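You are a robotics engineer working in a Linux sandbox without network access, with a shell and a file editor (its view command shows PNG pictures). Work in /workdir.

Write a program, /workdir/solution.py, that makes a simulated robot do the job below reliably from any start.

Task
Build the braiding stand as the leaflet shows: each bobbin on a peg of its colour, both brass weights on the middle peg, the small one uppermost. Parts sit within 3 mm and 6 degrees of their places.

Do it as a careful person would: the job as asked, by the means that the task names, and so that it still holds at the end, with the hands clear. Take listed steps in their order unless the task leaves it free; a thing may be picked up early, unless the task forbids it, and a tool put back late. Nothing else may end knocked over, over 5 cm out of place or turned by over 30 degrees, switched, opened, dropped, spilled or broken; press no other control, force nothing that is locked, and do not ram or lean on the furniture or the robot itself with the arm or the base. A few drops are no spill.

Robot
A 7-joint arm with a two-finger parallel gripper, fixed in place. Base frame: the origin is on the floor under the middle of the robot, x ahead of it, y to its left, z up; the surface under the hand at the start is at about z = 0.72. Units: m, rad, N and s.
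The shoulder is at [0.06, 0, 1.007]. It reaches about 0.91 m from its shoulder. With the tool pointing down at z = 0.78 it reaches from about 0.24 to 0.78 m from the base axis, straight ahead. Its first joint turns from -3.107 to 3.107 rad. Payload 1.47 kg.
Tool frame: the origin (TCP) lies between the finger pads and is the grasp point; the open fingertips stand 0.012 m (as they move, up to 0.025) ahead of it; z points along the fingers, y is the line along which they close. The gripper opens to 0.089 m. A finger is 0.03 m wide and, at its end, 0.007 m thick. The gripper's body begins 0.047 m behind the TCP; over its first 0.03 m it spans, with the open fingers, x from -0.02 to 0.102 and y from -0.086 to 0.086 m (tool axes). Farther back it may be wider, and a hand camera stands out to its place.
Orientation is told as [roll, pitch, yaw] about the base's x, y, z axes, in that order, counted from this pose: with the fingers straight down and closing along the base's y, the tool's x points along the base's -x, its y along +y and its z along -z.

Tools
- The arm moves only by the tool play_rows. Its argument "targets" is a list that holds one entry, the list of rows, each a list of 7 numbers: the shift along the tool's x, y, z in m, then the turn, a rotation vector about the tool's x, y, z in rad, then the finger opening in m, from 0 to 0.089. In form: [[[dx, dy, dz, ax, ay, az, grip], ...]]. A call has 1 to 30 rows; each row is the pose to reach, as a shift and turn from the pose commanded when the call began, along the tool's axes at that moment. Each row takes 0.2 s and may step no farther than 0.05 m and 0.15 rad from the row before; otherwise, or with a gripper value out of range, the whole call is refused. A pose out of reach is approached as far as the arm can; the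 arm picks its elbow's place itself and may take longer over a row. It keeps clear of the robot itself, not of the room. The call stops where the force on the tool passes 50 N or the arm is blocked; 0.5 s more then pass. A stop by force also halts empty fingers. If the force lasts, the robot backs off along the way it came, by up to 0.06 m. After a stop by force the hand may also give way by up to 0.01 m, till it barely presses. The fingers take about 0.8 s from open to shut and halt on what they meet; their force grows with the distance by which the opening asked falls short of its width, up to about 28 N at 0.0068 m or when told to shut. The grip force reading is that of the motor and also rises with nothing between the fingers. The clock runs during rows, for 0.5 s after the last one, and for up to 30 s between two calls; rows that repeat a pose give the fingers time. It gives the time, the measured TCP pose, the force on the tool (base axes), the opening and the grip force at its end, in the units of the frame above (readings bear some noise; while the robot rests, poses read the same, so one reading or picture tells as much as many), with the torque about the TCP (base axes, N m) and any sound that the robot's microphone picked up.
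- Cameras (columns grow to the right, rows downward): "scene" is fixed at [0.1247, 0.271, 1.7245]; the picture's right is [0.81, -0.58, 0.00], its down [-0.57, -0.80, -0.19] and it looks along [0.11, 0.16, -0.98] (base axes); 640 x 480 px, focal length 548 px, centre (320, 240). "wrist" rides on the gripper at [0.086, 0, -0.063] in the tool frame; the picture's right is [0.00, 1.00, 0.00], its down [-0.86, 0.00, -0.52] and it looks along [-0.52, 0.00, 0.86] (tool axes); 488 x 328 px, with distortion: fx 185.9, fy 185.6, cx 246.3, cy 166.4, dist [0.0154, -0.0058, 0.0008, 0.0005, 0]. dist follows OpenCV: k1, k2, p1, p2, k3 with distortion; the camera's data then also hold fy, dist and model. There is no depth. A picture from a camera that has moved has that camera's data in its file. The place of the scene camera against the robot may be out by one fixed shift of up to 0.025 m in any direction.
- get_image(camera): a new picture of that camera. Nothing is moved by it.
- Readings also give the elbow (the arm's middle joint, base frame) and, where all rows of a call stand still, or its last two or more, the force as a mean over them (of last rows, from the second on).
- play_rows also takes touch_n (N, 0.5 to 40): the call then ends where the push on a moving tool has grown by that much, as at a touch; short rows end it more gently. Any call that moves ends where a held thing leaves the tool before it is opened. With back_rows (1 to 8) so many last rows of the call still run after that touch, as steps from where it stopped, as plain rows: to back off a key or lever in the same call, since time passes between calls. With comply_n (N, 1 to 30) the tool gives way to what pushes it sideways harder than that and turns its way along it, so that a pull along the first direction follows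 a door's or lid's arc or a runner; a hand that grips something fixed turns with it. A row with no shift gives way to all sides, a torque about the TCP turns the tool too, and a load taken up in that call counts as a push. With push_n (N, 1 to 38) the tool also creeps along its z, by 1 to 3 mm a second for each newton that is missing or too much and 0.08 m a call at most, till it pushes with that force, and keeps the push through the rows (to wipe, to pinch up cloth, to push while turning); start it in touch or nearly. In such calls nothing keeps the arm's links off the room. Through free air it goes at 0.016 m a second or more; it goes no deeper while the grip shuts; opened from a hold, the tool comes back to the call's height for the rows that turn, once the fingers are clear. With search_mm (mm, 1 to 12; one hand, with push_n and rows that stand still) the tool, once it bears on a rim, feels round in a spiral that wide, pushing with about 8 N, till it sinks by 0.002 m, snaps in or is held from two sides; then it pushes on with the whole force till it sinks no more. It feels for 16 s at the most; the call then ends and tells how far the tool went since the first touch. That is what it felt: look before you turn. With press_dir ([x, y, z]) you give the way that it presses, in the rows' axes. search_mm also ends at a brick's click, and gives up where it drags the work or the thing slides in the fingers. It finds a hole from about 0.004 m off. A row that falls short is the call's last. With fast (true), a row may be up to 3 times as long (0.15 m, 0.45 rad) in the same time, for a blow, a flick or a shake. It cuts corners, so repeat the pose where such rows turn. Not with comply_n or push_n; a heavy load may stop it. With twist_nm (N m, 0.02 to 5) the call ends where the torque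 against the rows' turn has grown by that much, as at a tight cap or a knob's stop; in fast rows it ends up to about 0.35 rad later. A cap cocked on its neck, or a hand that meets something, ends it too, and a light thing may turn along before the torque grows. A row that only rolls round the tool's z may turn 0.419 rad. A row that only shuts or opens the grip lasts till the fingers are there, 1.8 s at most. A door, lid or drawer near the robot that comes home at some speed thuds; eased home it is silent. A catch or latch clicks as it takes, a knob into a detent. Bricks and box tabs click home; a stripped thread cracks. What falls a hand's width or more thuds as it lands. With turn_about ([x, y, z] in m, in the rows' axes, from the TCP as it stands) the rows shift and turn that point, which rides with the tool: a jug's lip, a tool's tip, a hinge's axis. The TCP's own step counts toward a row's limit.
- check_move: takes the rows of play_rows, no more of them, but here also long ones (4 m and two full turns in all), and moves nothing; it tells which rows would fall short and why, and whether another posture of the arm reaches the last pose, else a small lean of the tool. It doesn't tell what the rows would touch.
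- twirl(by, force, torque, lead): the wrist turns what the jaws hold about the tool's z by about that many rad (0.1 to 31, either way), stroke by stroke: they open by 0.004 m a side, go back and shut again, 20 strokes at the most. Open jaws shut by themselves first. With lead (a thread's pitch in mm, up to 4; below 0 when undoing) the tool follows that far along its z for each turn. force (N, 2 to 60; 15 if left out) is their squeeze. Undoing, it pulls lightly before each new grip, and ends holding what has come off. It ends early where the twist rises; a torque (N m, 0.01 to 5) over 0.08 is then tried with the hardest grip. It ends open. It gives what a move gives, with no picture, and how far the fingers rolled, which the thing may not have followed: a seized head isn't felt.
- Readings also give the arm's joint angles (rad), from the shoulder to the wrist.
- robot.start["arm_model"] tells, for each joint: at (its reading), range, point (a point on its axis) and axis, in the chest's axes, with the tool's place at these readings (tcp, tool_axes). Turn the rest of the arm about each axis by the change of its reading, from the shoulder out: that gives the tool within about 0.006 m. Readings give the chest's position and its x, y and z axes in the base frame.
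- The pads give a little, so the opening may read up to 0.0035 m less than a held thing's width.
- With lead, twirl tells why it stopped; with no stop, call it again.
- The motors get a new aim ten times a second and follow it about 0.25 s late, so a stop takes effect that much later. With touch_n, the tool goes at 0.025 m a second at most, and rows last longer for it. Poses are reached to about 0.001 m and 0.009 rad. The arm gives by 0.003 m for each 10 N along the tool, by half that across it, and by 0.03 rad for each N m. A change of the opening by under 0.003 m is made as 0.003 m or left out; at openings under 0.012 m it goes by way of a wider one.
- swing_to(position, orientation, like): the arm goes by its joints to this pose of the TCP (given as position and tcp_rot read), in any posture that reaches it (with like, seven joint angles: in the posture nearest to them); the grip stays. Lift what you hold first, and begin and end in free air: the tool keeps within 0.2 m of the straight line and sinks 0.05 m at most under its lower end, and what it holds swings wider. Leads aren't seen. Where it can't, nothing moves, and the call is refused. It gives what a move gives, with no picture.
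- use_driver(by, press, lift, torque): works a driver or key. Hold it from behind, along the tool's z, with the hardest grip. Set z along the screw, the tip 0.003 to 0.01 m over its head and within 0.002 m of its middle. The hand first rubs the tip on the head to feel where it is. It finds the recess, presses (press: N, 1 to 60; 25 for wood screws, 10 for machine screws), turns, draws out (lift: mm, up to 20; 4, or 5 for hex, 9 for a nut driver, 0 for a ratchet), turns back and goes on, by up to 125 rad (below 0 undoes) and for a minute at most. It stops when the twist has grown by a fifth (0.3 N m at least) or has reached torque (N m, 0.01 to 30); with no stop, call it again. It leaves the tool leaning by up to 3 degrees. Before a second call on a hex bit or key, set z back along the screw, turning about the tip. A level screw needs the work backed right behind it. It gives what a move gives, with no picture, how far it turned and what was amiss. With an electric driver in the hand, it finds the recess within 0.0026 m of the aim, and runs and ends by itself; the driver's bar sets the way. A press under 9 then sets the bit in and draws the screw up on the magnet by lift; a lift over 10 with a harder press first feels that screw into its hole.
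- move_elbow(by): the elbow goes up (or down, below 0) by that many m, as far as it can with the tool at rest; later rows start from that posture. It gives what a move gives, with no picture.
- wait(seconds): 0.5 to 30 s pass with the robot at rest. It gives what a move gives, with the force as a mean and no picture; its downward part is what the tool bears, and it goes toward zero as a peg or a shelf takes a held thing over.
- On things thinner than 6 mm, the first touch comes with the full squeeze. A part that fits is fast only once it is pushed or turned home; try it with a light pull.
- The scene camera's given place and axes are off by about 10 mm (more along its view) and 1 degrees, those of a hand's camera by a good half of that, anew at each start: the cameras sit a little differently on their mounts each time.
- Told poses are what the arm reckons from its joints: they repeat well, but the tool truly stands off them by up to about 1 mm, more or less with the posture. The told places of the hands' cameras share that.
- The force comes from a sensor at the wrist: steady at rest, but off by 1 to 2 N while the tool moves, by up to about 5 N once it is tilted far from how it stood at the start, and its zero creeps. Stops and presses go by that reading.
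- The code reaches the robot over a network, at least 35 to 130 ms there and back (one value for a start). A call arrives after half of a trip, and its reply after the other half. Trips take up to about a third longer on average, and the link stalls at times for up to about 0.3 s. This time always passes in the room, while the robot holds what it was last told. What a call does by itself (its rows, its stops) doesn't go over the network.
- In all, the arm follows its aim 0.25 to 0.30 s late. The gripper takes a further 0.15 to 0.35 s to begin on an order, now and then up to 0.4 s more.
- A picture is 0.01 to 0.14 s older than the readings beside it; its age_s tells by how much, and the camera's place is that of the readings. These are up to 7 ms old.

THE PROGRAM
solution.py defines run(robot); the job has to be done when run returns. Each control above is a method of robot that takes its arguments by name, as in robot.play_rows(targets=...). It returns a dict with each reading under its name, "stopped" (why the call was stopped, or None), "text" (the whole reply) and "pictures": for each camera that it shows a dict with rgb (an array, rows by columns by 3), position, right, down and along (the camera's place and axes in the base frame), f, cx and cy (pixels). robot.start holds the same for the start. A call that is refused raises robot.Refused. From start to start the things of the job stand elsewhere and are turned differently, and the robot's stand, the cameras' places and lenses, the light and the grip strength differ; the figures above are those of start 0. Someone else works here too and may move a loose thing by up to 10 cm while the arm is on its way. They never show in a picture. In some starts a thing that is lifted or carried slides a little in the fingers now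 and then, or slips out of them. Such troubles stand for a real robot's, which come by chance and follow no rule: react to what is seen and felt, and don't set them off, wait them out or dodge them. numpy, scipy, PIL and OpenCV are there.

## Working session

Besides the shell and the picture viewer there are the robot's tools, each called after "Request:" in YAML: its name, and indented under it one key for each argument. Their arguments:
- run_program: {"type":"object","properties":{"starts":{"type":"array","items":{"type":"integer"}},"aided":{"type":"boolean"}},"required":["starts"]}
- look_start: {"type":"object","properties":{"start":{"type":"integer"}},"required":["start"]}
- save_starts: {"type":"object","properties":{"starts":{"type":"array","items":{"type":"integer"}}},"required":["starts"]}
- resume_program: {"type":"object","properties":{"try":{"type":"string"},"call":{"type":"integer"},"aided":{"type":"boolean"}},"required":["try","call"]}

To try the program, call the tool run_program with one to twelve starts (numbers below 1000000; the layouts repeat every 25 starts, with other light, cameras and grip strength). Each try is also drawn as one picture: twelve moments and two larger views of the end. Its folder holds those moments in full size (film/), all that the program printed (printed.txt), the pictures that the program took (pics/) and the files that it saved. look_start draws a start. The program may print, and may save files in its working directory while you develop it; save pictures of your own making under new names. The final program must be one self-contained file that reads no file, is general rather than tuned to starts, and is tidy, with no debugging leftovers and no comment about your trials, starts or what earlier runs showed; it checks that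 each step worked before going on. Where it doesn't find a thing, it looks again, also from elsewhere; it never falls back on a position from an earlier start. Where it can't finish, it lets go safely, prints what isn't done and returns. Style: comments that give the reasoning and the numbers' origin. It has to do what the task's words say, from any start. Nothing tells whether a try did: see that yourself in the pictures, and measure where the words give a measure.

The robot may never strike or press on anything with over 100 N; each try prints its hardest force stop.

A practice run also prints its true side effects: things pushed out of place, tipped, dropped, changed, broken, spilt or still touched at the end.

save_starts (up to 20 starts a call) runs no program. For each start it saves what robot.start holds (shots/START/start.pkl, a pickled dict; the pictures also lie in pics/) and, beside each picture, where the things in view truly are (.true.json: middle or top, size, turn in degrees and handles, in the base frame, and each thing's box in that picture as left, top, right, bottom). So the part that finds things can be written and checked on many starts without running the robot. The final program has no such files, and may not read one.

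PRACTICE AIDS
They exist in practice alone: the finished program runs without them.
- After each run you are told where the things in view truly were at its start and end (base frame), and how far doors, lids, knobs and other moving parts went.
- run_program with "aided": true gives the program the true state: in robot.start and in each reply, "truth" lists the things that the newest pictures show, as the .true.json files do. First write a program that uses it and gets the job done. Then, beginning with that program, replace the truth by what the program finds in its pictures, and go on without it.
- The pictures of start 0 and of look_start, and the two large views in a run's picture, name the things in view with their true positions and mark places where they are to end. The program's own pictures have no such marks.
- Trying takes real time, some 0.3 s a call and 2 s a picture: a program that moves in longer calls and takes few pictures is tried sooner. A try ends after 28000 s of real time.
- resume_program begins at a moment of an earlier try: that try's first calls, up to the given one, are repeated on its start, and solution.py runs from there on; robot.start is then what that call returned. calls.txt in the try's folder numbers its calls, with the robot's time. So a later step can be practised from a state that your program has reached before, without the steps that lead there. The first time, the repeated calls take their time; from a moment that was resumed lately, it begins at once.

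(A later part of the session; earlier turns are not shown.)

```bash
cd /workdir && cat src/c2_find.py src/d_arm.py
```

```text
# ------------------------------------------------------------ finding things
# These only propose places, so their limits are low; `fit` has the last word.
# Wood is about 0.25 warmer than the table, and pale wood 0.6 lighter than a
# hole or the base (both as logarithms): scores are shares of those steps.

class Map:
    """A level square, cut into cells, onto which pictures are laid."""

    def __init__(self, centre, half, cell):
        self.cell, self.floor = cell, centre[2]
        steps = np.arange(-half, half + cell / 2, cell)
        self.x, self.y = np.meshgrid(centre[0] + steps, centre[1] + steps)

    def points(self, height):
        return np.dstack([self.x, self.y, np.full_like(self.x, self.floor + height)])

    def value(self, image, points):
        cells = (points[..., :2] - [self.x[0, 0], self.y[0, 0]]) / self.cell
        column, row = np.moveaxis(np.clip(cells.round().astype(int), 0, len(image) - 1), -1, 0)
        return image[row, column]

    def mean_colour(self, views, height):
        """At each cell, the mean of the pictures that show it, and their number."""
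        total, sights = np.zeros(self.x.shape + (3,), np.float32), np.zeros_like(self.x, np.float32)
        for view in views:
            colour, seen = view.at(view.log, self.points(height))
            total += colour * seen[..., None]
            sights += seen
        return total / np.maximum(sights, 1)[..., None], sights

    def moved(self, image, by):
        """At each cell, the image's value `by` farther on."""
        shift = np.float32([[1, 0, -by[0] / self.cell], [0, 1, -by[1] / self.cell]])
        return cv2.warpAffine(image, shift, image.shape[1::-1], borderMode=cv2.BORDER_REPLICATE)

    def ring_mean(self, image, seen, inner, outer):
        """Mean of what is in sight on a ring round each cell, and the share in sight."""
        steps = np.arange(-np.ceil(outer / self.cell), np.ceil(outer / self.cell) + 1) * self.cell
        radius = np.hypot(*np.meshgrid(steps, steps))
        kernel = np.float32((radius >= inner) & (radius <= outer))
        total, share = (cv2.filter2D(np.float32(part), -1, kernel / kernel.sum(), borderType=cv2.BORDER_CONSTANT)
                        for part in (image * seen, seen))
        return total / np.maximum(share, 1e-3), share

    def peaks(self, score, least, gap, count):
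        """The highest places of the score, at least `gap` apart."""
        score, found = score.copy(), []
        while len(found) < count and score.max() > least:
            best = np.unravel_index(score.argmax(), score.shape)
            found.append(np.array([self.x[best], self.y[best], self.floor]))
            score[np.hypot(self.x - self.x[best], self.y - self.y[best]) < gap] = 0
        return found


def spot_base(view, count=3):
    """Places of a warm square of the base's size, on cooler ground: likeliest first."""
    area = Map(at_height(view.camera.p, TABLE), 0.5, 0.004)
    warmth, seen = view.at(view.warmth, area.points(BASE.height))
    warmth = cv2.GaussianBlur(np.where(seen, warmth.clip(-0.2, 0.3), np.nan), (3, 3), 0)
    half, yaws, scores = BASE.half[0], np.radians(np.arange(0, 90, 4)), []
    for yaw in yaws:
        sides = []
        for axes in (turn((yaw + k * np.pi / 2) * UP) for k in range(4)):
            steps = [area.moved(warmth, axes @ [half - 0.007, y, 0]) - area.moved(warmth, axes @ [half + 0.009, y, 0])
                     for y in (-0.093, -0.07, 0, 0.07, 0.093)]  # between the coloured discs
            sides.append(np.nan_to_num(steps).clip(0, 0.3).mean(0))
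        scores.append(np.mean(sides, 0))
    best = np.argmax(scores, 0)
    return [Thing(BASE, Pose(point, turn(yaws[area.value(best, point)] * UP)))
            for point in area.peaks(np.max(scores, 0), 0.12, 0.03, count)]


def spot_discs(shape, views, area, count):
    """Places where pictures agree on a round face of that size with a dark hole.

    The face is warmer than the table, and paler than the base.
    """
    hole, scores, weights = TOP.bore if shape is TOP else BORE, [], []
    for view in views:
        points = area.points(shape.height)
        light, seen = view.at(view.log[..., 0], points)
        cue = view.at(view.warmth, points)[0] / 0.25 if area.floor < TABLE + 0.02 else light / 0.6
        face, share = area.ring_mean(cue, seen, hole + 0.002, shape.radius - 0.002)
        round_it = area.ring_mean(cue, seen, shape.radius + 0.002, shape.radius + 0.007)[0]
        in_hole, hole_share = area.ring_mean(light, seen, 0, 0.6 * hole)
        dark = area.ring_mean(light, seen, hole + 0.002, min(3 * hole, shape.radius))[0] - in_hole
        scores.append(np.sqrt(np.clip(face - round_it, 0, 1) * np.clip(dark / 0.6, 0, 1)))
        # Near, steep views count most.
        steep = (view.camera.p[2] - area.floor) / np.linalg.norm(points - view.camera.p, axis=-1)
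        weights.append((np.minimum(share, hole_share) > 0.6) * steep ** 3)
    score = np.sum(np.multiply(scores, weights), 0) / np.maximum(np.sum(weights, 0), 0.3)
    return [Thing(shape, Pose(point)) for point in area.peaks(score, 0.2, 1.5 * shape.radius, count)]


def spot_legs(views, area, count):
    """Places where pictures agree on an upright, warm bar of a leg's width."""
    total, weight = 0, 0
    for view in views:
        side = np.cross(UP, area.points(0) - view.camera.p)
        side *= 1.8 * LEG.radius / (np.linalg.norm(side, axis=-1, keepdims=True) + 1e-9)
        for z in np.linspace(0.03, 0.16, 8):
            (left, _), (middle, seen), (right, _) = (
                view.at(view.warmth, area.points(z) + k * side) for k in (-1, 0, 1))
            total = total + seen * np.clip((middle - (left + right) / 2) / 0.25, 0, 1)
            weight = weight + seen
    return [Thing(LEG, Pose(point)) for point in area.peaks(total / np.maximum(weight, 16), 0.2, 0.025, count)]


def spot_lying(shape, views, area, count, earlier=()):
    """Places where pictures agree on the pale wood along the upper side of a toppled part.

    What `earlier` pictures show there is taken off, so that only what is new counts.
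    """
    if shape is LEG:  # (paler, darker) points: a leg is paler than what is beside it
        pairs = [((x, 0), (x, y)) for x in (-0.05, -0.017, 0.017, 0.05) for y in (-0.018, 0.018)]
    else:  # and a bobbin's flanges are paler than its thread
        pairs = [((side * 0.0155, y), (side * 0.006, y)) for side in (-1, 1) for y in (-0.006, 0.006)]
    colour, sights = area.mean_colour(views, 1.8 * shape.radius)
    colour -= area.mean_colour(earlier, 1.8 * shape.radius)[0]
    yaws, scores = np.arange(0, np.pi, 0.1 if shape is LEG else 0.2), []
    for yaw in yaws:
        axes = turn(yaw * UP)[:2, :2]
        steps = [(area.moved(colour, axes @ pale) - area.moved(colour, axes @ dark)).max(-1) for pale, dark in pairs]
        scores.append(np.min(steps, 0) * (sights > 1))
    best, found = np.argmax(scores, 0), []
    for point in area.peaks(np.max(scores, 0), 0.1, 0.03, count):
        axis = level(yaws[area.value(best, point)])
        middle = Pose(point + shape.radius * UP, np.column_stack([-UP, np.cross(UP, axis), axis]))
        found.append(Thing(shape, middle @ Pose(-shape.half * UP), pivot=shape.half * UP))
    return found


def spot_leaflet(views, base, azimuth):
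    """The leaflet by its foot: a line of its width, white behind, beyond the base."""
    ahead, along = np.meshgrid(np.arange(0.11, 0.45, 0.003), np.arange(-0.5, 0.5, 0.003))
    best = (None, 0.25)
    for facing in azimuth + np.radians(np.arange(-45, 46, 2)):
        axes = turn(facing * UP)
        points = Pose(base.pose.p, axes).out(np.dstack([ahead, along, 0 * ahead]))
        total, count = 0, 0
        for view in views:
            light, seen = view.at(view.log[..., 0], points)
            both = seen & np.roll(seen, 2, 1) & np.roll(seen, -2, 1)
            total = total + both * np.clip(np.roll(light, -2, 1) - np.roll(light, 2, 1), 0, 0.7)
            count = count + both
        step = np.float32(total / np.maximum(count, 1))
        score = cv2.blur(step, (1, int(2 * LEAFLET.half[1] / 0.003)))[:, 2:-2]
        if score.max() > best[1]:
            foot = points[:, 2:-2][np.unravel_index(score.argmax(), score.shape)]
            face = Pose(foot, axes @ turn([0, LEAFLET_LEAN, 0]))
            best = (Thing(LEAFLET, face @ Pose([LEAFLET.half[0] - 0.005, 0, 0])), score.max())
    return best[0]


def colour_at(sights):
    """The hue at the points of these (view, points) pairs; None if all are out of sight."""
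    hues = [hue[seen] for hue, seen in (view.at(view.hue, points) for view, points in sights) if seen.any()]
    return np.median(np.vstack(hues), 0) if hues else None


def thread_colour(bobbin, views, others):
    """Read where the band of thread between the flanges shows widest; a narrow one blurs into the wood."""
    bands = []
    for view in views:
        eye = bobbin.pose.into(view.camera.p) - BOBBIN.half * UP
        out = np.hypot(*eye[:2]) - 0.015
        hidden = 0.002 * abs(eye[2]) / max(out, 1e-4)  # by the nearer flange
        pixels = (0.026 - hidden) * max(out, 0) * view.focal[0] / (eye @ eye)
        middle = BOBBIN.half[2] - np.sign(eye[2]) * hidden / 2
        points = bobbin.pose.out([0.015 * level(compass(eye) + a) + middle * UP for a in (-0.3, 0, 0.3)])
        if pixels > 3 and view.in_sight(points, set(others) - {bobbin}).all():
            bands.append((pixels, view, points))
    return colour_at((view, points) for _, view, points in sorted(bands, key=lambda band: -band[0])[:5])


def is_brass(weight, views):
    """Brass has far more green than blue in it, except where a glare bleaches it."""
    face = weight.pose.out(circle(0.6 * weight.shape.radius, weight.shape.height, 12)[0])
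    sights = [view.at(view.log, face) for view in views]
    colours = [np.median(colour[seen], 0) for colour, seen in sights if seen.any()]
    return any(green - blue > 0.4 for _, green, blue in colours)


class Clutter:
    """Whatever else covers the table, taken to be as high as a gear or a block."""

    HEIGHT = 0.035

    def __init__(self, views, base, known):
        self.area = Map(base.pose.p, 0.6, 0.003)
        points = self.area.points(0)
        hues, seen = map(np.array, zip(*(view.at(view.hue, points) for view in views)))
        near = np.linalg.norm(points - base.pose.p, axis=-1) < 0.25
        around = hues[seen & near & (base.distance(points) > 0.01)]
        table = np.median(around[around[:, 1] > around[:, 0]], 0)
        # A cell is bare if any picture shows the table's hue there.
        like = (np.linalg.norm(hues - table, axis=-1) < 0.13) & (hues[..., 1] > 0.45 * table[1])
        bare = (seen & like).any(0) | ~seen.any(0)
        for thing in known:
            bare |= thing.distance(self.area.points(0.01)) < 0.012
        covered = cv2.morphologyEx(np.uint8(~bare), cv2.MORPH_OPEN, np.ones((4, 4), np.uint8))
        self.gap = cv2.distanceTransform(1 - covered, cv2.DIST_L2, 3) * self.area.cell

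    def distance(self, points):
        return np.maximum(self.area.value(self.gap, points), points[..., 2] - TABLE - self.HEIGHT)


# ------------------------------------------------------------------- the arm

# The hand's measures follow the robot's description.
OPEN = 0.089  # widest opening
PAD = 0.015  # half a finger's width
FINGER = [(0, 0.007), (0.035, 0.013), (0.05, 0.025), (0.075, 0.04)]  # behind its tip: how thick
STRAIGHT_DOWN = np.diag([-1.0, 1.0, -1.0])  # tool axes at roll = pitch = yaw = 0
LOOK_DOWN = 0.54  # the camera's angle to the fingers: at this tilt it looks straight down


def tool_axes(heading, tilt):
    """Tool axes with the camera on the side `heading` and the fingers tilted that way."""
    x = np.cos(tilt) * level(heading) + np.sin(tilt) * UP
    z = np.sin(tilt) * level(heading) - np.cos(tilt) * UP
    return np.column_stack([x, np.cross(z, x), z])


def heading_of(axes):
    return compass(axes[:, 1]) + np.pi / 2


def tip_ahead(opening):
    """How far the fingertips stand ahead of the TCP.

    They ride on links of 0.055 m, which gives the stated 0.012 m when open
    and 0.025 m when nearly shut.
    """
    return np.sqrt(0.055 ** 2 - (opening / 2 - 0.009) ** 2) - 0.030


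def hand_balls(opening):
    """Balls (x, y, z, radius; tool axes) that fill the hand, its camera and the wrist."""
    tip, half = tip_ahead(opening), opening / 2
    balls = [(0.086, 0, -0.068, 0.02), (0.07, 0, -0.11, 0.012), (0, 0, -0.067, 0.02),
             (0, 0, -0.19, 0.045), (0, 0, -0.25, 0.06)]
    for side in (-1, 1):
        balls += [(x, side * (half + 0.002 + 0.17 * back), tip - back, 0.005)
                  for x in (-0.01, 0, 0.01) for back in (0.005, 0.017, 0.03)]
        balls += [(0, side * (half + 0.01), tip - 0.05, 0.016),
                  (0, side * max(half + 0.02, 0.04), tip - 0.08, 0.022),
                  (0, side * 0.025, -0.11, 0.04), (0, side * 0.025, -0.15, 0.04)]
    return np.array(balls)


class Arm:
    """Turns poses in the base frame into rows, and keeps the last readings."""

    def __init__(self, robot):
        self.robot = robot
        self.read(robot.start)
        self.aim = self.tool  # the pose last commanded
        self.grip = OPEN
        self.shoulder = np.add(robot.start["chest position"], robot.start["arm_model"]["point"][1])

    def read(self, reply):
        axes = Rotation.from_euler("xyz", reply["tcp_rot"]).as_matrix() @ STRAIGHT_DOWN
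        self.tool = Pose(reply["position"], axes)
        self.force = np.array(reply.get("mean force", reply["wrist_force"]), float)
        self.width = reply["gripper_width"]
        self.joints = np.array(reply["joint angles"])

    def rows(self, poses):
        steps = [self.aim.inverse() @ pose for pose in poses]
        return [[*s.p.tolist(), *Rotation.from_matrix(s.R).as_rotvec().tolist(), self.grip]
                for s in steps]

    def play(self, poses, touch=None):
        """Go through the poses, 30 to a call.

        With `touch` (N) it ends where it meets something, and returns whether
        it did.  Without, any stop is a trouble.
        """
        for first in range(0, len(poses), 30):
            part = poses[first:first + 30]
            reply = self.robot.play_rows(targets=[self.rows(part)], **({"touch_n": touch} if touch else {}))
            self.read(reply)
            stopped, short = reply["stopped"], any(key.startswith("out of reach") for key in reply)
            if not stopped and not short:
                self.aim = part[-1]
                continue
            # The commanded pose is now the measured one, or its foot on the rows' line.
            way = part[-1].p - self.aim.p
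            if stopped and "row's line" in stopped and way @ way > 0:
                self.aim = self.aim.shifted(way * ((self.tool.p - self.aim.p) @ way) / (way @ way))
            else:
                self.aim = self.tool
            if not stopped:
                raise OutOfReach("a pose is out of reach")
            if not touch:
                raise Trouble(stopped.split(";")[0])
            return True
        return False

    @staticmethod
    def line(start, goal, step=0.03):
        """Poses on a straight line, within the 0.05 m and 0.15 rad that a row may take."""
        spin = turn_between(start.R, goal.R)
        count = int(max(np.linalg.norm(goal.p - start.p) / step, np.linalg.norm(spin) / 0.13)) + 1
        return [Pose(start.p + (goal.p - start.p) * k, turn(spin * k) @ start.R)
                for k in np.arange(1, count + 1) / count]

    def shift(self, by, step=0.03, still=0, touch=None):
        """Shift the commanded pose; two or more still rows give a mean force."""
        goal = self.aim.shifted(by)
        return self.play(self.line(self.aim, goal, step) + [goal] * still, touch)

    def reach(self, goal, still=0):
        """Go straight to goal, making up for how far the tool stands off its aim."""
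        self.aim = self.tool
        self.play(self.line(self.aim, goal) + [goal] * still)

    def rise_to(self, z):
        """Straight up, as far as the arm can."""
        with suppress(OutOfReach):
            self.shift(max(0.0, z - self.tool.p[2]) * UP)

        self.grip = float(np.clip(opening, 0.0, OPEN))
        with suppress(OutOfReach):  # the fingers move all the same
            self.play([self.aim])

    def azimuth(self, point):
        return compass(point - self.shoulder)

    def radius(self, point):
        return apart(point, self.shoulder)

    def arc(self, start, goal, bulge=0.0):
        """Poses on an arc round the shoulder, which bulges outwards by that much.

        The last joint's angle is about azimuth less heading and ends at half a
        turn, so the heading is counted from the azimuth and never passes that.
        """
        def polar(pose):
            azimuth = self.azimuth(pose.p)
            twist = wrap(heading_of(pose.R) - azimuth)
            rest = turn_between(STRAIGHT_DOWN, turn((np.pi - heading_of(pose.R)) * UP) @ pose.R)
            return np.r_[self.radius(pose.p), azimuth, pose.p[2], twist, rest]

        a, b = polar(start), polar(goal)
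        if abs(a[3]) > 2 and a[3] * self.joints[6] > 0:
            a[3] -= 2 * np.pi * np.sign(a[3])
        d = b - a
        length = np.linalg.norm([abs(d[0]) + np.pi * abs(bulge), d[1] * (max(a[0], b[0]) + abs(bulge)), d[2]])
        count = int(max(length / 0.03, (abs(d[1] + d[3]) + np.linalg.norm(d[4:])) / 0.12)) + 1
        poses = []
        for share in np.arange(1, count + 1) / count:
            radius, azimuth, z, twist, *rest = a + d * share
            point = self.shoulder + (radius + bulge * np.sin(np.pi * share)) * level(azimuth)
            poses.append(Pose(at_height(point, z), turn((azimuth + twist - np.pi) * UP) @ turn(rest) @ STRAIGHT_DOWN))
        return poses

    def strain(self, tool):
        """A cost that passes 1 as the pose nears the arm's limits.

        By the arm's model, the last axis meets the wrist 0.247 m behind the TCP
        and 0.076 m beside its centre.  Upper arm and forearm are 0.298 m and
        0.351 m long, and the forearm's axis is 0.22 rad steeper than its line.
        """
        span = tool.p - 0.247 * tool.R[:, 2] - self.shoulder
        length, radius = np.linalg.norm(span), np.hypot(*span[:2])
        stretch = length - 0.076 * np.linalg.norm(np.cross(span / length, tool.R[:, 2]))
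        twist = abs(wrap(heading_of(tool.R) - compass(span)))
        # The wrist has to stay bent inwards or sideways: near straight, the arm
        # swings through to a mirrored posture, and the tool leaves its line.
        outwards, sideways, down = tool.R[:, 2] @ turn(compass(span) * UP) * [1, 1, -1]
        tilt = np.arctan2(outwards, down)
        x, z = radius - 0.076 * np.cos(tilt), span[2] - 0.076 * np.sin(tilt)
        cosine = (x * x + z * z + 0.351 ** 2 - 0.298 ** 2) / (2 * 0.351 * np.hypot(x, z))
        bend = np.arctan2(x, -z) - np.arccos(min(cosine, 1)) - 0.22 - tilt + 0.6 * abs(sideways)
        return (max(0, (stretch - 0.60) / 0.035) ** 4
                + max(0, (0.28 - radius) / 0.08) ** 4  # near its column the arm has to dodge itself
                + 0.04 * twist ** 2 + max(0, (twist - 2.2) / 0.3) ** 4
                + np.clip((0.25 - bend) / 0.15, 0, 2) ** 2)

    def wound_up(self):
        """Whether the wrist is bent the wrong way, or the shoulder has drifted round towards the column."""
        return self.joints[5] < -0.25 or abs(self.joints[0] - self.azimuth(self.tool.p)) > 2.0

    def unwind(self, hang):
        """Rise and swing to a plain posture, elbow up; what is held hangs that far under the TCP."""
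        azimuth = self.azimuth(self.tool.p)
        clear = TABLE + 0.26 + hang  # the stand's 0.2 m, and the swing may sink by 0.05 m
        point = at_height(self.shoulder + 0.45 * level(azimuth), clear + 0.1)
        self.rise_to(clear + 0.01)
        with suppress(OutOfReach):
            self.reach(Pose(point, self.tool.R))
        if self.tool.p[2] < clear:
            raise Trouble("the arm can't rise")
        angles = Rotation.from_matrix(tool_axes(azimuth, LOOK_DOWN) @ STRAIGHT_DOWN.T).as_euler("xyz")
        self.read(self.robot.swing_to(position=point.tolist(), orientation=angles.tolist(),
                                      like=[float(azimuth), -0.5, 0, 2.3, 0, 0.8, 0]))
        self.aim = self.tool
```

```bash
cd /workdir && cat src/e_scene.py
```

```text
# ------------------------------------------------------- the stand and its grips

@dataclass(eq=False)
class Place:
    """Where a part belongs, in the base's frame; its fit begins `lead` higher."""
    shape: Turned
    at: np.ndarray
    lead: float
    colour: np.ndarray = None
    filled: bool = False

    def suits(self, part):
        """The discs' hues are 0.8 rad or more apart, or else the same."""
        return self.colour is None or angle_between(self.colour, part.colour) < 0.3


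def places_in_order():
    face = BASE.height * UP
    return ([Place(LARGE, face, MIDDLE_PEG_HEIGHT),
             Place(SMALL, face + LARGE.height * UP, MIDDLE_PEG_HEIGHT - LARGE.height)]
            + [Place(BOBBIN, face + at, PEG_HEIGHT) for at in PEGS]
            + [Place(LEG, face + at - TENON * UP, TENON) for at in SOCKETS]
            + [Place(TOP, face + (LEG.height - 2 * TENON) * UP, TENON)])


def alike(pose, shape):
    """The poses in which the shape looks the same as in this one."""
    count = 4 if shape in (BASE, TOP) else 36
    return [pose @ Pose(np.zeros(3), turn(2 * np.pi * k / count * UP)) for k in range(count)]


def grip_width(shape):
    """The top is held by its wall; one finger then rests with both edges in its middle hole."""
    if shape is TOP:
        return TOP.radius - np.sqrt(TOP.bore ** 2 - PAD ** 2)
    return 2 * shape.radius


def grips(shape):
    """Ways to hold a standing part: (the tool's pose in the part's frame, a cost)."""
    width = grip_width(shape)
    tip = tip_ahead(width)
    if shape is TOP:  # midway between two holes, the fingertips 2 mm short of its underside
        return [(Pose([0, side * (TOP.radius - width / 2), 0.002 + tip], tool_axes(0, 0)), 0.0) for side in (-1, 1)]
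    found = []
    # About 0.4 rad of tilt lets the camera look down on both part and place;
    # more gives reach, less gives room.
    for tilt in (0.1, 0.25, 0.4, 0.55, 0.7, 0.85, 1.0):
        axes = tool_axes(0, tilt)
        if shape is LEG:  # just under the upper tenon
            point = (LEG.height - TENON - 0.003) * UP
        else:  # as deep as can be: the pads' lowest corner 1.5 mm over the underside
            point = [-0.006 if shape is BOBBIN else -0.010, 0, 0.0015] - axes @ [-PAD, 0, tip]
        found.append((Pose(point, axes), 4 * (tilt - 0.36) ** 2))
    return found


def righting_grips(shape):
    """Ways to hold a toppled part so that a quarter turn of the hand sets it upright.

    One corner of the pads is 1.5 mm over the table when the part lies, and the
    other is 1.5 mm over the part's underside when it stands.
    """
    tip, found = tip_ahead(grip_width(shape)), []
    for tilt in (1.05, 1.15, 1.25, -0.5):  # the last for parts that are far away
        axes, side = tool_axes(0, tilt), np.sign(tilt)
        along = LEG.height - TENON - 0.015 if shape is LEG else 0.0015 + 2 * PAD * np.sin(abs(tilt))
        corner = [side * (shape.radius - 0.0015), 0, along]
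        found.append((Pose(corner - axes @ [side * PAD, 0, tip], axes), abs(tilt - 1.15)))
    return found


def lying(shape):
    """The pose of such a part that lies on the origin, its axis along x."""
    return Pose([-shape.half[2], 0, shape.radius], [[0, 0, 1], [0, -1, 0], [1, 0, 0]])


def carrying_grips(shape):
    """Ways to hold a toppled part that is to stay lying: anywhere along it, or a bobbin by its ends."""
    tip, found = tip_ahead(grip_width(shape)), []
    for along, tilt in itertools.product((-1, -0.5, 0, 0.5, 1), (-0.35, 0, 0.35)):
        axes = tool_axes(0, tilt)
        depth = (shape.radius - 0.0015 - PAD * np.sin(abs(tilt))) / np.cos(tilt)  # of the tips, past its axis
        middle = [along * (0.06 if shape is LEG else 0.02), 0, shape.radius]
        found.append((Pose(middle - (tip - depth) * axes[:, 2], axes), 0.2 * abs(along) + 0.3 * abs(tilt - 0.35)))
    if shape is BOBBIN:
        found += [(Pose(np.zeros(3), turn(np.pi / 2 * UP)) @ grip, cost) for grip, cost in grips(BOBBIN)]
    return [(lying(shape).inverse() @ grip, cost) for grip, cost in found]


def presentations(part, grip):
    """The poses of the part that look like its own and that the grip suits."""
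    if not part.lies():
        return alike(part.pose, part.shape)
    middle = Pose(part.middle(), part.pose.R)
    poses = [middle @ Pose(np.zeros(3), np.diag(flip)) @ Pose(-part.shape.half * UP)
             for flip in ((1, 1, 1), (1, -1, -1), (-1, 1, -1), (-1, -1, 1))]
    return [pose for pose in poses if pose.R[2, 0] * grip.R[0, 2] < 0]  # the fingers come from above


def part_balls(shape):
    """Balls (x, y, z, radius; its own axes) that fill a carried part."""
    if shape is TOP:
        return np.column_stack([circle(TOP.radius - 0.009, 0.009, 24)[0], np.full(24, 0.009)])
    if shape is LEG:
        return np.array([(0, 0, z, LEG.radius) for z in np.linspace(LEG.radius, LEG.height - LEG.radius, 12)])
    return np.column_stack([circle(shape.radius - 0.006, 0.006, 8)[0], np.full(8, 0.006)])


class Scene:
    """What is known to stand on the table."""

    def __init__(self):
        self.base, self.leaflet, self.clutter = None, None, None
        self.places, self.loose = places_in_order(), []
        self.first_views = []  # of the table before anything was touched
        self.vacated = []  # points of the table that parts were taken from

    def seat(self, place):
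        return self.base.pose @ Pose(place.at)

    def built(self):
        """The base, its pegs and the parts that are on it."""
        face = self.base.pose @ Pose(BASE.height * UP)
        return ([self.base, Thing(MIDDLE_PEG, face)] + [Thing(PEG, face @ Pose(at)) for at in PEGS]
                + [Thing(place.shape, self.seat(place)) for place in self.places if place.filled])

    def things(self):
        return self.built() + self.loose if self.base else []

    def crowding(self, tools, balls, but=None, margin=0.02):
        """A cost for each tool pose: 1 for each thing that the balls graze, steeply more within."""
        centres = np.array([tool.out(balls[:, :3]) for tool in tools])
        gaps = [(thing.distance(centres) - balls[:, 3]).min(1)
                for thing in self.things() + [self.leaflet] if thing and thing is not but]
        bulky = balls[:, 3] > 0.01  # the fingertips are meant to come near the table
        gaps.append((centres[..., 2] - balls[:, 3] - TABLE + margin * ~bulky).min(1))
        cost = (np.maximum(0, 1 - np.array(gaps) / margin) ** 2 + np.maximum(0, np.array(gaps) / -0.001)).sum(0)
        if self.clutter:  # known only roughly, so it counts less
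            cost += 0.5 * np.maximum(0, 1 - (self.clutter.distance(centres) - balls[:, 3]).min(1) / 0.01) ** 2
        return cost

    def pattern(self):
        """A copy of the base that looks as it does by now."""
        bobbins = [place.at for place in self.places if place.filled and place.shape is BOBBIN]
        return Thing(Board(bobbins), self.base.pose)

    def follow_base(self, views, held=None, rough=False):
        """Fit the base anew, as it is loose; returns how well it is borne out."""
        base = self.pattern()
        spread = np.array([0.003, 0.003, 0, 0, 0, 0.02]) * (4 if rough else 1)
        share = fit(base, views, spread, self.things()[1:] + [held] * bool(held), (7, 5) * rough + (4, 2.5, 1.5, 1.5))
        if share > 0.45:
            self.base.pose = base.pose
        return share

    def follow_legs(self, view, held):
        """Shift the stand's pose to where the legs' upper ends are seen."""
        things, shifts = self.built(), []
        for leg in (thing for thing in things if thing.shape is LEG):
            end = leg.pose.out(LEG.height * UP)
            if fit(leg, [view], [0.001, 0.001, 0, 0.005, 0.005, 0], things + [held]) > 0.5:
                shifts.append(leg.pose.out(LEG.height * UP) - end)
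        if len(shifts) > 1:
            self.base.pose = self.base.pose.shifted(np.mean(shifts, 0) * [1, 1, 0])

    def sits(self, shape, views, seat):
        """Whether the pictures show such a part within 2.5 mm of that seat."""
        part = Thing(shape, seat)
        # Only the top is large enough for its height to be told from one picture.
        spread = [0.002, 0.002, 0.003, 0.02, 0.02, 0.02] if shape is TOP else [0.002, 0.002, 0, 0, 0, 0]
        share = fit(part, views, spread, self.built())
        return share > 0.42 and np.linalg.norm(part.pose.p - seat.p) < 0.0025 and part.pose.lean() < 0.04

    def free(self, shape=None):
        return [place for place in self.places if not place.filled and shape in (None, place.shape)]

    def name_colour(self, bobbin, views):
        """Give it the hue of the disc that its thread is most like; returns whether the thread shows."""
        seen = thread_colour(bobbin, views, self.things())
        if seen is not None:  # stray light shifts a strong hue less than a weak one
            bobbin.colour = min((place.colour for place in self.places if place.shape is BOBBIN),
                                key=lambda disc: angle_between(disc, seen) * np.linalg.norm(disc))
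        return seen is not None

    def guesses(self, shape, views):
        """Batches of poses in which the shape may show: as laid out, then as a fall may leave it."""
        def around(height, half, cell):
            return Map(self.base.pose.p + height * UP, half, cell)

        if shape is TOP:  # on its block; leaning on the stand; on the bobbins; on the legs' ends
            for height, half in ((0.012, 0.54), (0.04, 0.3), (0.06, 0.2), (0.187, 0.12)):
                yield spot_discs(TOP, views, around(height, half, 0.004), 3)
        elif shape is LEG:  # 8 mm up in their block; on the table; across a block or the stand
            yield spot_legs(views, around(0.008, 0.48, 0.003), 12)
            for height in (0, BASE.height, BASE.height + BOBBIN.height):
                yield spot_lying(LEG, views, around(height, 0.48, 0.003), 5, self.first_views)
        else:  # on the table or on the base
            for height, half, count in ((0, 0.54, 40), (BASE.height, 0.11, 14)):
                yield spot_discs(shape, views, around(height, half, 0.0015), count)
                if shape is BOBBIN:
                    yield spot_lying(BOBBIN, views, around(height, half, 0.002), count)

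    def weigh(self, part, views, others):
        """Fit a guess; returns the share of its outline that is borne out, less any doubts."""
        share = locate(part, views, others, rough=True)
        if part.shape in (LARGE, SMALL) and not is_brass(part, views):
            return 0.0
        # What showed before anything could fall is no toppled part.  A bobbin may lie
        # where it stood, though, and then some of its outline was there.
        if part.lies() and share > 0.4:
            if locate(replace(part), self.first_views, ()) > share * (0.75 if part.shape is BOBBIN else 0.5):
                return 0.0
        # The kit is laid out round its base; farther off lie other kits.
        return share - 0.5 * max(0.0, apart(part.pose.p, self.base.pose.p) - 0.45)

    def take_stock(self, views):
        """Find the parts that are still needed."""
        self.loose = []
        for shape in (TOP, LEG, BOBBIN, LARGE, SMALL):
            wanted, others, found, best = len(self.free(shape)), self.things(), [], []
            for batch in self.guesses(shape, views) if wanted else ():
                for part in batch:
                    # No part lies within another, but a bobbin may have fallen over a peg, and the
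                    # top over a leg.  (A yellow disc with its peg would pass for a weight.)
                    if shape is TOP or all(other.distance(part.middle()) > 0.003
                                           for other in others if (shape, other.shape) != (BOBBIN, PEG)):
                        found.append((self.weigh(part, views, others), part))
                best = distinct(found)[:wanted]
                if not self.first_views or sum(share > 0.55 for share, _ in best) == wanted:
                    break
            # Standing legs hide each other and a lying bobbin has weak edges, so less of them has to show.
            self.loose += [part for share, part in best if share > (0.4 if (shape is LEG) != part.lies() else 0.5)]
        self.loose = [part for part in self.loose if part.shape is not BOBBIN or self.name_colour(part, views)]
        self.clutter = Clutter(views, self.base, self.things())


def distinct(found):
    """The (share, part) pairs, best first, without those that lie within a better one."""
    kept = []
    for share, part in sorted(found, key=lambda pair: -pair[0]):
        if all(other.distance(part.middle()) > 0.003 and apart(other.middle(), part.middle()) > other.shape.radius
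               for _, other in kept):
            kept.append((share, part))
    return kept


def locate(part, views, others, within=0.004, rough=False):
    """Fit a loose part; returns how well it is borne out.

    One picture tells no height, so that is only left free for a rough guess,
    which is fitted to several.
    """
    if part.shape is TOP:  # it may lie aslant, half off its block
        if rough:
            search(part, views, [0.006, 0.006, 0.012, 0.3, 0.3, 0], others, count=4000)
            search(part, views, [0.003, 0.003, 0.003, 0.06, 0.06, 0], others)
            search(part, views, [0, 0, 0, 0, 0, np.pi / 4], others, count=100)
        spread = [0.005, 0.005, 0.005, 0.1, 0.1, 0.05] if rough else [0.002, 0.002, 0.001, 0.015, 0.015, 0.02]
        return fit(part, views, spread, others, (6, 4, 2.5, 1.5))
    if not part.lies():
        search(part, views, [within, within, 0, 0, 0, 0], others, count=300)
        return fit(part, views, [0.003, 0.003, 0, 0, 0, 0], others, (3, 2, 1.5))
    if part.shape is BOBBIN:
        search(part, views, [0, 0.012 if rough else within, within, 0.25, 0, 0], others, count=2500)
        return fit(part, views, [0, 0.003, 0.003, 0.1, 0, 0], others, (3, 2, 1.5))
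    if rough:  # a leg may rest with one end on something
        search(part, views, [0.012, 0.006, 0.035, 0.08, 0.3, 0], others, count=6000)
    search(part, views, [0.003 * rough, within, 0.02 if rough else within, 0.03, 0.04 * rough, 0], others)
    return fit(part, views, [0.004 * rough, 0.003, 0.004, 0.03, 0.05 * rough, 0], others, (3, 2, 1.5))
```

```bash
cd /workdir && cat -n src/f_job.py | sed -n 1,230p
```

```text
     1	
     2	
     3	# ------------------------------------------------------------------- the job
     4	
     5	HIGH = 1.03  # a height of the TCP that clears the leaflets (0.27 m) and the finished stand (0.2 m)
     6	GAPE, LET_GO = 0.018, 0.012  # how much wider than a part the fingers open to take it, and to leave it
     7	PATIENCE = 12  # setbacks in a row, with no part fitted, before it gives up
     8	
     9	
    10	class Job:
    11	    def __init__(self, robot):
    12	        self.robot, self.arm, self.scene = robot, Arm(robot), Scene()
    13	        self.mount = np.zeros(6)  # the correction to the camera's told place
    14	        self.held = None  # a Thing, with its pose in the tool's frame
    15	        self.source = None  # the same Thing as it was before it was taken
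    16	        self.unsure = None  # a place that a part was brought over, but not yet seen in
    17	        self.snags = []  # the tool's poses at troubles since the last part was fitted
    18	
    19	    # ---- moving and looking
    20	
    21	    def look(self):
    22	        picture = self.robot.get_image(camera="wrist")["pictures"]["wrist"]
    23	        return View(picture, self.arm.tool, self.arm.width, self.mount)
    24	
    25	    def balls(self):
    26	        balls = hand_balls(max(self.arm.width, self.arm.grip))
    27	        if self.held:
    28	            part = part_balls(self.held.shape)
    29	            balls = np.vstack([balls, np.column_stack([self.held.pose.out(part[:, :3]), part[:, 3]])])
    30	        return balls
    31	
    32	    def travel(self, goal):
    33	        """Up, across and down, by the lowest way that is clear."""
    34	        arm, balls = self.arm, self.balls()
    35	        start, least, way = arm.tool, np.inf, None
    36	        for rise, bulge in itertools.product((0, 0.02, 0.05, 0.09, 0.14, 0.2), (0, -0.06, 0.06, -0.12)):
    37	            cost = 4 * rise + 3 * abs(bulge)
    38	            if cost < least:
    39	                z = max(start.p[2], goal.p[2]) + rise
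    40	                up, over = (Pose(at_height(pose.p, z), pose.R) for pose in (start, goal))
    41	                across = [up] + arm.arc(up, over, bulge)
    42	                cost += 3 * self.scene.crowding(across, balls, margin=0.025).max() + max(map(arm.strain, across))
    43	            if cost < least:  # a corner's pose comes twice, or the arm would cut it
    44	                least, way = cost, arm.line(start, up) + across + [over] + arm.line(over, goal)
    45	        arm.aim = start
    46	        arm.play(way)
    47	
    48	    def go(self, goal):
    49	        """Travel to goal, from a plain posture if the present one doesn't lead there."""
    50	        if self.held or not self.arm.wound_up():
    51	            with suppress(OutOfReach):
    52	                return self.travel(goal)
    53	        self.arm.unwind(hang=LEG.height if self.held and self.held.shape is LEG else 0.03)
    54	        return self.travel(goal)
    55	
    56	    def view_from(self, radius, azimuth):
    57	        self.go(Pose(at_height(self.arm.shoulder + radius * level(azimuth), HIGH), tool_axes(azimuth, LOOK_DOWN)))
    58	        return self.look()
    59	
    60	    def find_base(self):
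    61	        """Sweep to both sides till the base shows."""
    62	        scene, known = self.scene, self.scene.base
    63	        ahead = self.arm.azimuth(known.pose.p if known else self.arm.tool.p)
    64	        for radius, aside in itertools.product((0.45, 0.33), (0, 0.5, -0.5, 1.0, -1.0, 1.5, -1.5)):
    65	            view = self.view_from(radius, ahead + aside)
    66	            for base in spot_base(view):
    67	                if known:  # of four turns that look alike, the nearest keeps the colours right
    68	                    base.pose = max(alike(base.pose, BASE), key=lambda pose: pose.R[:, 0] @ known.pose.R[:, 0])
    69	                scene.base = base
    70	                # While the camera's place is uncertain, the base's height is left free.
    71	                if fit(scene.pattern(), [view], [0.01, 0.01, 0.01, 0, 0, 0.1], scene.built()[1:], (5, 3, 2)) > 0.55:
    72	                    return
    73	            scene.base = known
    74	        raise Trouble("the base is not in sight")
    75	
    76	    def survey(self):
    77	        """Look over the table.  The first time, the base also calibrates the camera."""
    78	        arm, scene = self.arm, self.scene
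    79	        arm.grip = OPEN
    80	        calibrated = self.mount.any()
    81	        if not calibrated:
    82	            self.find_base()
    83	        azimuth = arm.azimuth(scene.base.pose.p)
    84	        # A picture spans about 0.9 m of the table, and these show each spot within reach from several sides.
    85	        views = [self.view_from(radius, azimuth + aside) for radius, aside in
    86	                 ((0.45, -0.6), (0.45, 0), (0.45, 0.6), (0.58, 0.45), (0.58, 0), (0.58, -0.45))]
    87	        # Turning and tilting the hand tells the camera's shift from the base's place.
    88	        for twist, tilt in ((-1.6, 0.44), (0, 0), (1.6, 0.44)):
    89	            point = scene.base.pose.p - 0.03 * level(azimuth + twist)
    90	            self.go(Pose(at_height(point, 0.99), tool_axes(azimuth + twist, tilt)))
    91	            views.append(self.look())
    92	        if not calibrated:
    93	            self.calibrate(views)
    94	        elif scene.follow_base(views) < 0.5:
    95	            self.find_base()
    96	            scene.follow_base(views, rough=True)
    97	        if self.unsure:  # a part that slipped over its place may have fallen home
    98	            self.unsure.filled = scene.sits(self.unsure.shape, views, scene.seat(self.unsure))
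    99	            self.unsure = None
   100	        scene.leaflet = spot_leaflet(views, scene.base, azimuth) or scene.leaflet
   101	        scene.take_stock(views)
   102	        # Where parts are missing, look from nearer in and from farther round.
   103	        for radius, asides in ((0.32, (0.8, 0, -0.8)), (0.55, (-1.0, -0.2, 0.2, 1.0))):
   104	            if len(scene.loose) < len(scene.free()):
   105	                views += [self.view_from(radius, azimuth + aside) for aside in asides]
   106	                scene.take_stock(views)
   107	        scene.first_views = scene.first_views or views
   108	
   109	    def calibrate(self, views):
   110	        """Fit the camera's mount along with the base, and read the discs' colours."""
   111	        scene, reaches = self.scene, (9, 7, 5, 3, 2, 1.5, 1.5)
   112	        if fit(scene.base, views, [0.02, 0.02, 0, 0, 0, 0.1], scene.built(), reaches, self.mount) < 0.6:
   113	            self.mount[:] = 0
   114	            raise Trouble("the base's pattern doesn't match")
   115	        for place in scene.free(BOBBIN):
   116	            ring = scene.base.pose.out(circle(0.7 * DISC_RADIUS, BASE.height, 12, place.at)[0])
   117	            place.colour = colour_at((view, ring) for view in views)
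   118	
   119	    # ---- choosing
   120	
   121	    def costs(self, tools, balls, but=None):
   122	        """For each of these tool poses, how little room it leaves the hand and the arm."""
   123	        costs = self.scene.crowding(tools, balls, but) + [self.arm.strain(tool) for tool in tools]
   124	        for snag in self.snags:  # come from another side than the one that failed
   125	            same = [apart(tool.p, snag.p) < 0.01 and abs(tool.R[:, 1] @ snag.R[:, 1]) > 0.85 for tool in tools]
   126	            costs += 2 * np.array(same)
   127	        return costs
   128	
   129	    def way_in(self, seats, shape, grip, but=None):
   130	        """The cost and the tool pose of the best way to bring a part, held like that, to one of the seats."""
   131	        tools = [pose @ grip for seat in seats for pose in alike(seat, shape)]
   132	        costs = self.costs(tools, hand_balls(grip_width(shape) + LET_GO), but)
   133	        return costs.min(), tools[costs.argmin()]
   134	
   135	    def best_grip(self, part, choices, seats=()):
   136	        """The cost, the part's pose and the grip of the best choice, which also has room at one of the seats."""
   137	        found = []
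   138	        for grip, cost in choices:
   139	            poses = presentations(part, grip)
   140	            here = self.costs([pose @ grip for pose in poses], hand_balls(grip_width(part.shape) + GAPE), part)
   141	            there = self.way_in(seats, part.shape, grip, part)[0] if seats else 0.0
   142	            found.append((cost + here.min() + there, poses[here.argmin()], grip))
   143	        return min(found, key=lambda choice: choice[0])
   144	
   145	    def place_for(self, part):
   146	        """The farthest that suits it, which then doesn't stand in the way of the next."""
   147	        places = [place for place in self.scene.free(part.shape) if place.suits(part)]
   148	        if part.lies():  # the hand will come from the side, so room counts most
   149	            choices = righting_grips(part.shape)
   150	            return min(places, key=lambda place: self.best_grip(part, choices, [self.scene.seat(place)])[0])
   151	        return max(places, key=lambda place: apart(self.scene.seat(place).p, part.pose.p))
   152	
   153	    def next_part(self):
   154	        shape, base = self.scene.free()[0].shape, self.scene.base
   155	
   156	        def rank(part):
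   157	            if base.distance(part.middle()) < 0.02:  # it has fallen onto the base, where it is in the way
   158	                return 0, 0.0
   159	            if shape is LEG:  # a toppled one needs room at its socket; the nearest has a free way there
   160	                return 2 - part.lies(), apart(part.pose.p, base.pose.p)
   161	            # A toppled bobbin needs room where it lies.  The farthest needs the
   162	            # most tilt, for which the base has room while it is empty.
   163	            return 2 + part.lies(), -self.arm.radius(part.pose.p)
   164	
   165	        parts = [part for part in self.scene.loose if part.shape is shape]
   166	        if shape is BOBBIN:
   167	            parts = [part for part in parts if any(place.suits(part) for place in self.scene.free(BOBBIN))]
   168	        if not parts:
   169	            raise Trouble(f"no {shape.name} is in sight")
   170	        return min(parts, key=rank)
   171	
   172	    # ---- picking up
   173	
   174	    def pick(self, part, choices, seats=()):
   175	        arm, scene, shape = self.arm, self.scene, part.shape
   176	        _, part.pose, grip = self.best_grip(part, choices, seats)
   177	        arm.grip = grip_width(shape) + GAPE
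   178	        self.go((part.pose @ grip).shifted(0.055 * UP))
   179	        # Look from above, and again with the part between the fingers.
   180	        self.follow(part, 0.006)
   181	        tool = part.pose @ grip
   182	        arm.reach(Pose(at_height(tool.p, arm.tool.p[2] - 0.005), tool.R))
   183	        if arm.shift((tool.p[2] - arm.tool.p[2]) * UP, step=0.01, touch=6):
   184	            if part.lies():
   185	                self.roll_clear(part)
   186	            raise Trouble(f"the fingers met something beside the {shape.name}")
   187	        if not part.lies():  # seen end on, a lying part tells little
   188	            self.follow(part, 0.003)
   189	        if np.linalg.norm((part.pose @ grip).p - arm.tool.p) > 0.0015:
   190	            arm.reach(part.pose @ grip)
   191	        # Closing centres the part between the pads and squares it to them.
   192	        seen = arm.tool.inverse() @ part.pose
   193	        axis = seen.R[:, 2]
   194	        hold = Pose([seen.p[0], grip.inverse().p[1], seen.p[2]], turn(np.cross(axis, axis * [1, 0, 1])) @ seen.R)
   195	        arm.set_grip(0)
   196	        if abs(arm.width - grip_width(shape)) > 0.004:  # the pads give by up to 3.5 mm
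   197	            raise Trouble(f"the fingers didn't close on the {shape.name}")
   198	        scene.loose.remove(part)
   199	        if shape is not TOP and part.middle()[2] < TABLE + 0.022:
   200	            scene.vacated.append(at_height(part.middle(), TABLE))
   201	        self.held, self.source = Thing(shape, hold, pivot=hold.into([0, 0, 0.01])), part
   202	        arm.shift(0.045 * UP, step=0.012)  # clear of its block and its neighbours
   203	
   204	    def follow(self, part, within):
   205	        """Fit a loose part anew, in case it has been moved."""
   206	        if locate(part, [self.look()], self.scene.things(), within) < 0.35:
   207	            raise Trouble(f"the {part.shape.name} is not where it was")
   208	
   209	    # ---- putting in place
   210	
   211	    def in_hand(self):
   212	        return self.arm.tool @ self.held.pose
   213	
   214	    def check_hold(self):
   215	        if abs(self.arm.width - grip_width(self.held.shape)) > 0.005:
   216	            raise Trouble(f"the {self.held.shape.name} has left the pads")
   217	
   218	    def measure_held(self, view):
   219	        """Fit the held part as it should be, as if it had slid, and as if it had also swung."""
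   220	        self.check_hold()
   221	        shape, fits = self.held.shape, []
   222	        spin = 0.02 * (shape is TOP)
   223	        for doubt, slide, swing in ((0, 0, 0), (0.08, 0.012, 0), (0.2, 0.012, 0.2)):
   224	            part = replace(self.held, pose=self.in_hand())
   225	            if slide:  # the pads leave it free along x and z, and to turn about y
   226	                search(part, [view], [0.002 + 0.015 * swing, 0, slide, 0, swing, 3 * spin], count=4000)
   227	            # A small part's tilt is known better from its grasp than a picture tells it.
   228	            tilt = 0.015 if swing or shape in (LEG, TOP) else 0
   229	            share = fit(part, [view], [0.002, 0.001, 0.002 if slide else 0.0005, tilt / 3, tilt, spin])
   230	            fits.append((share - doubt, part))
```

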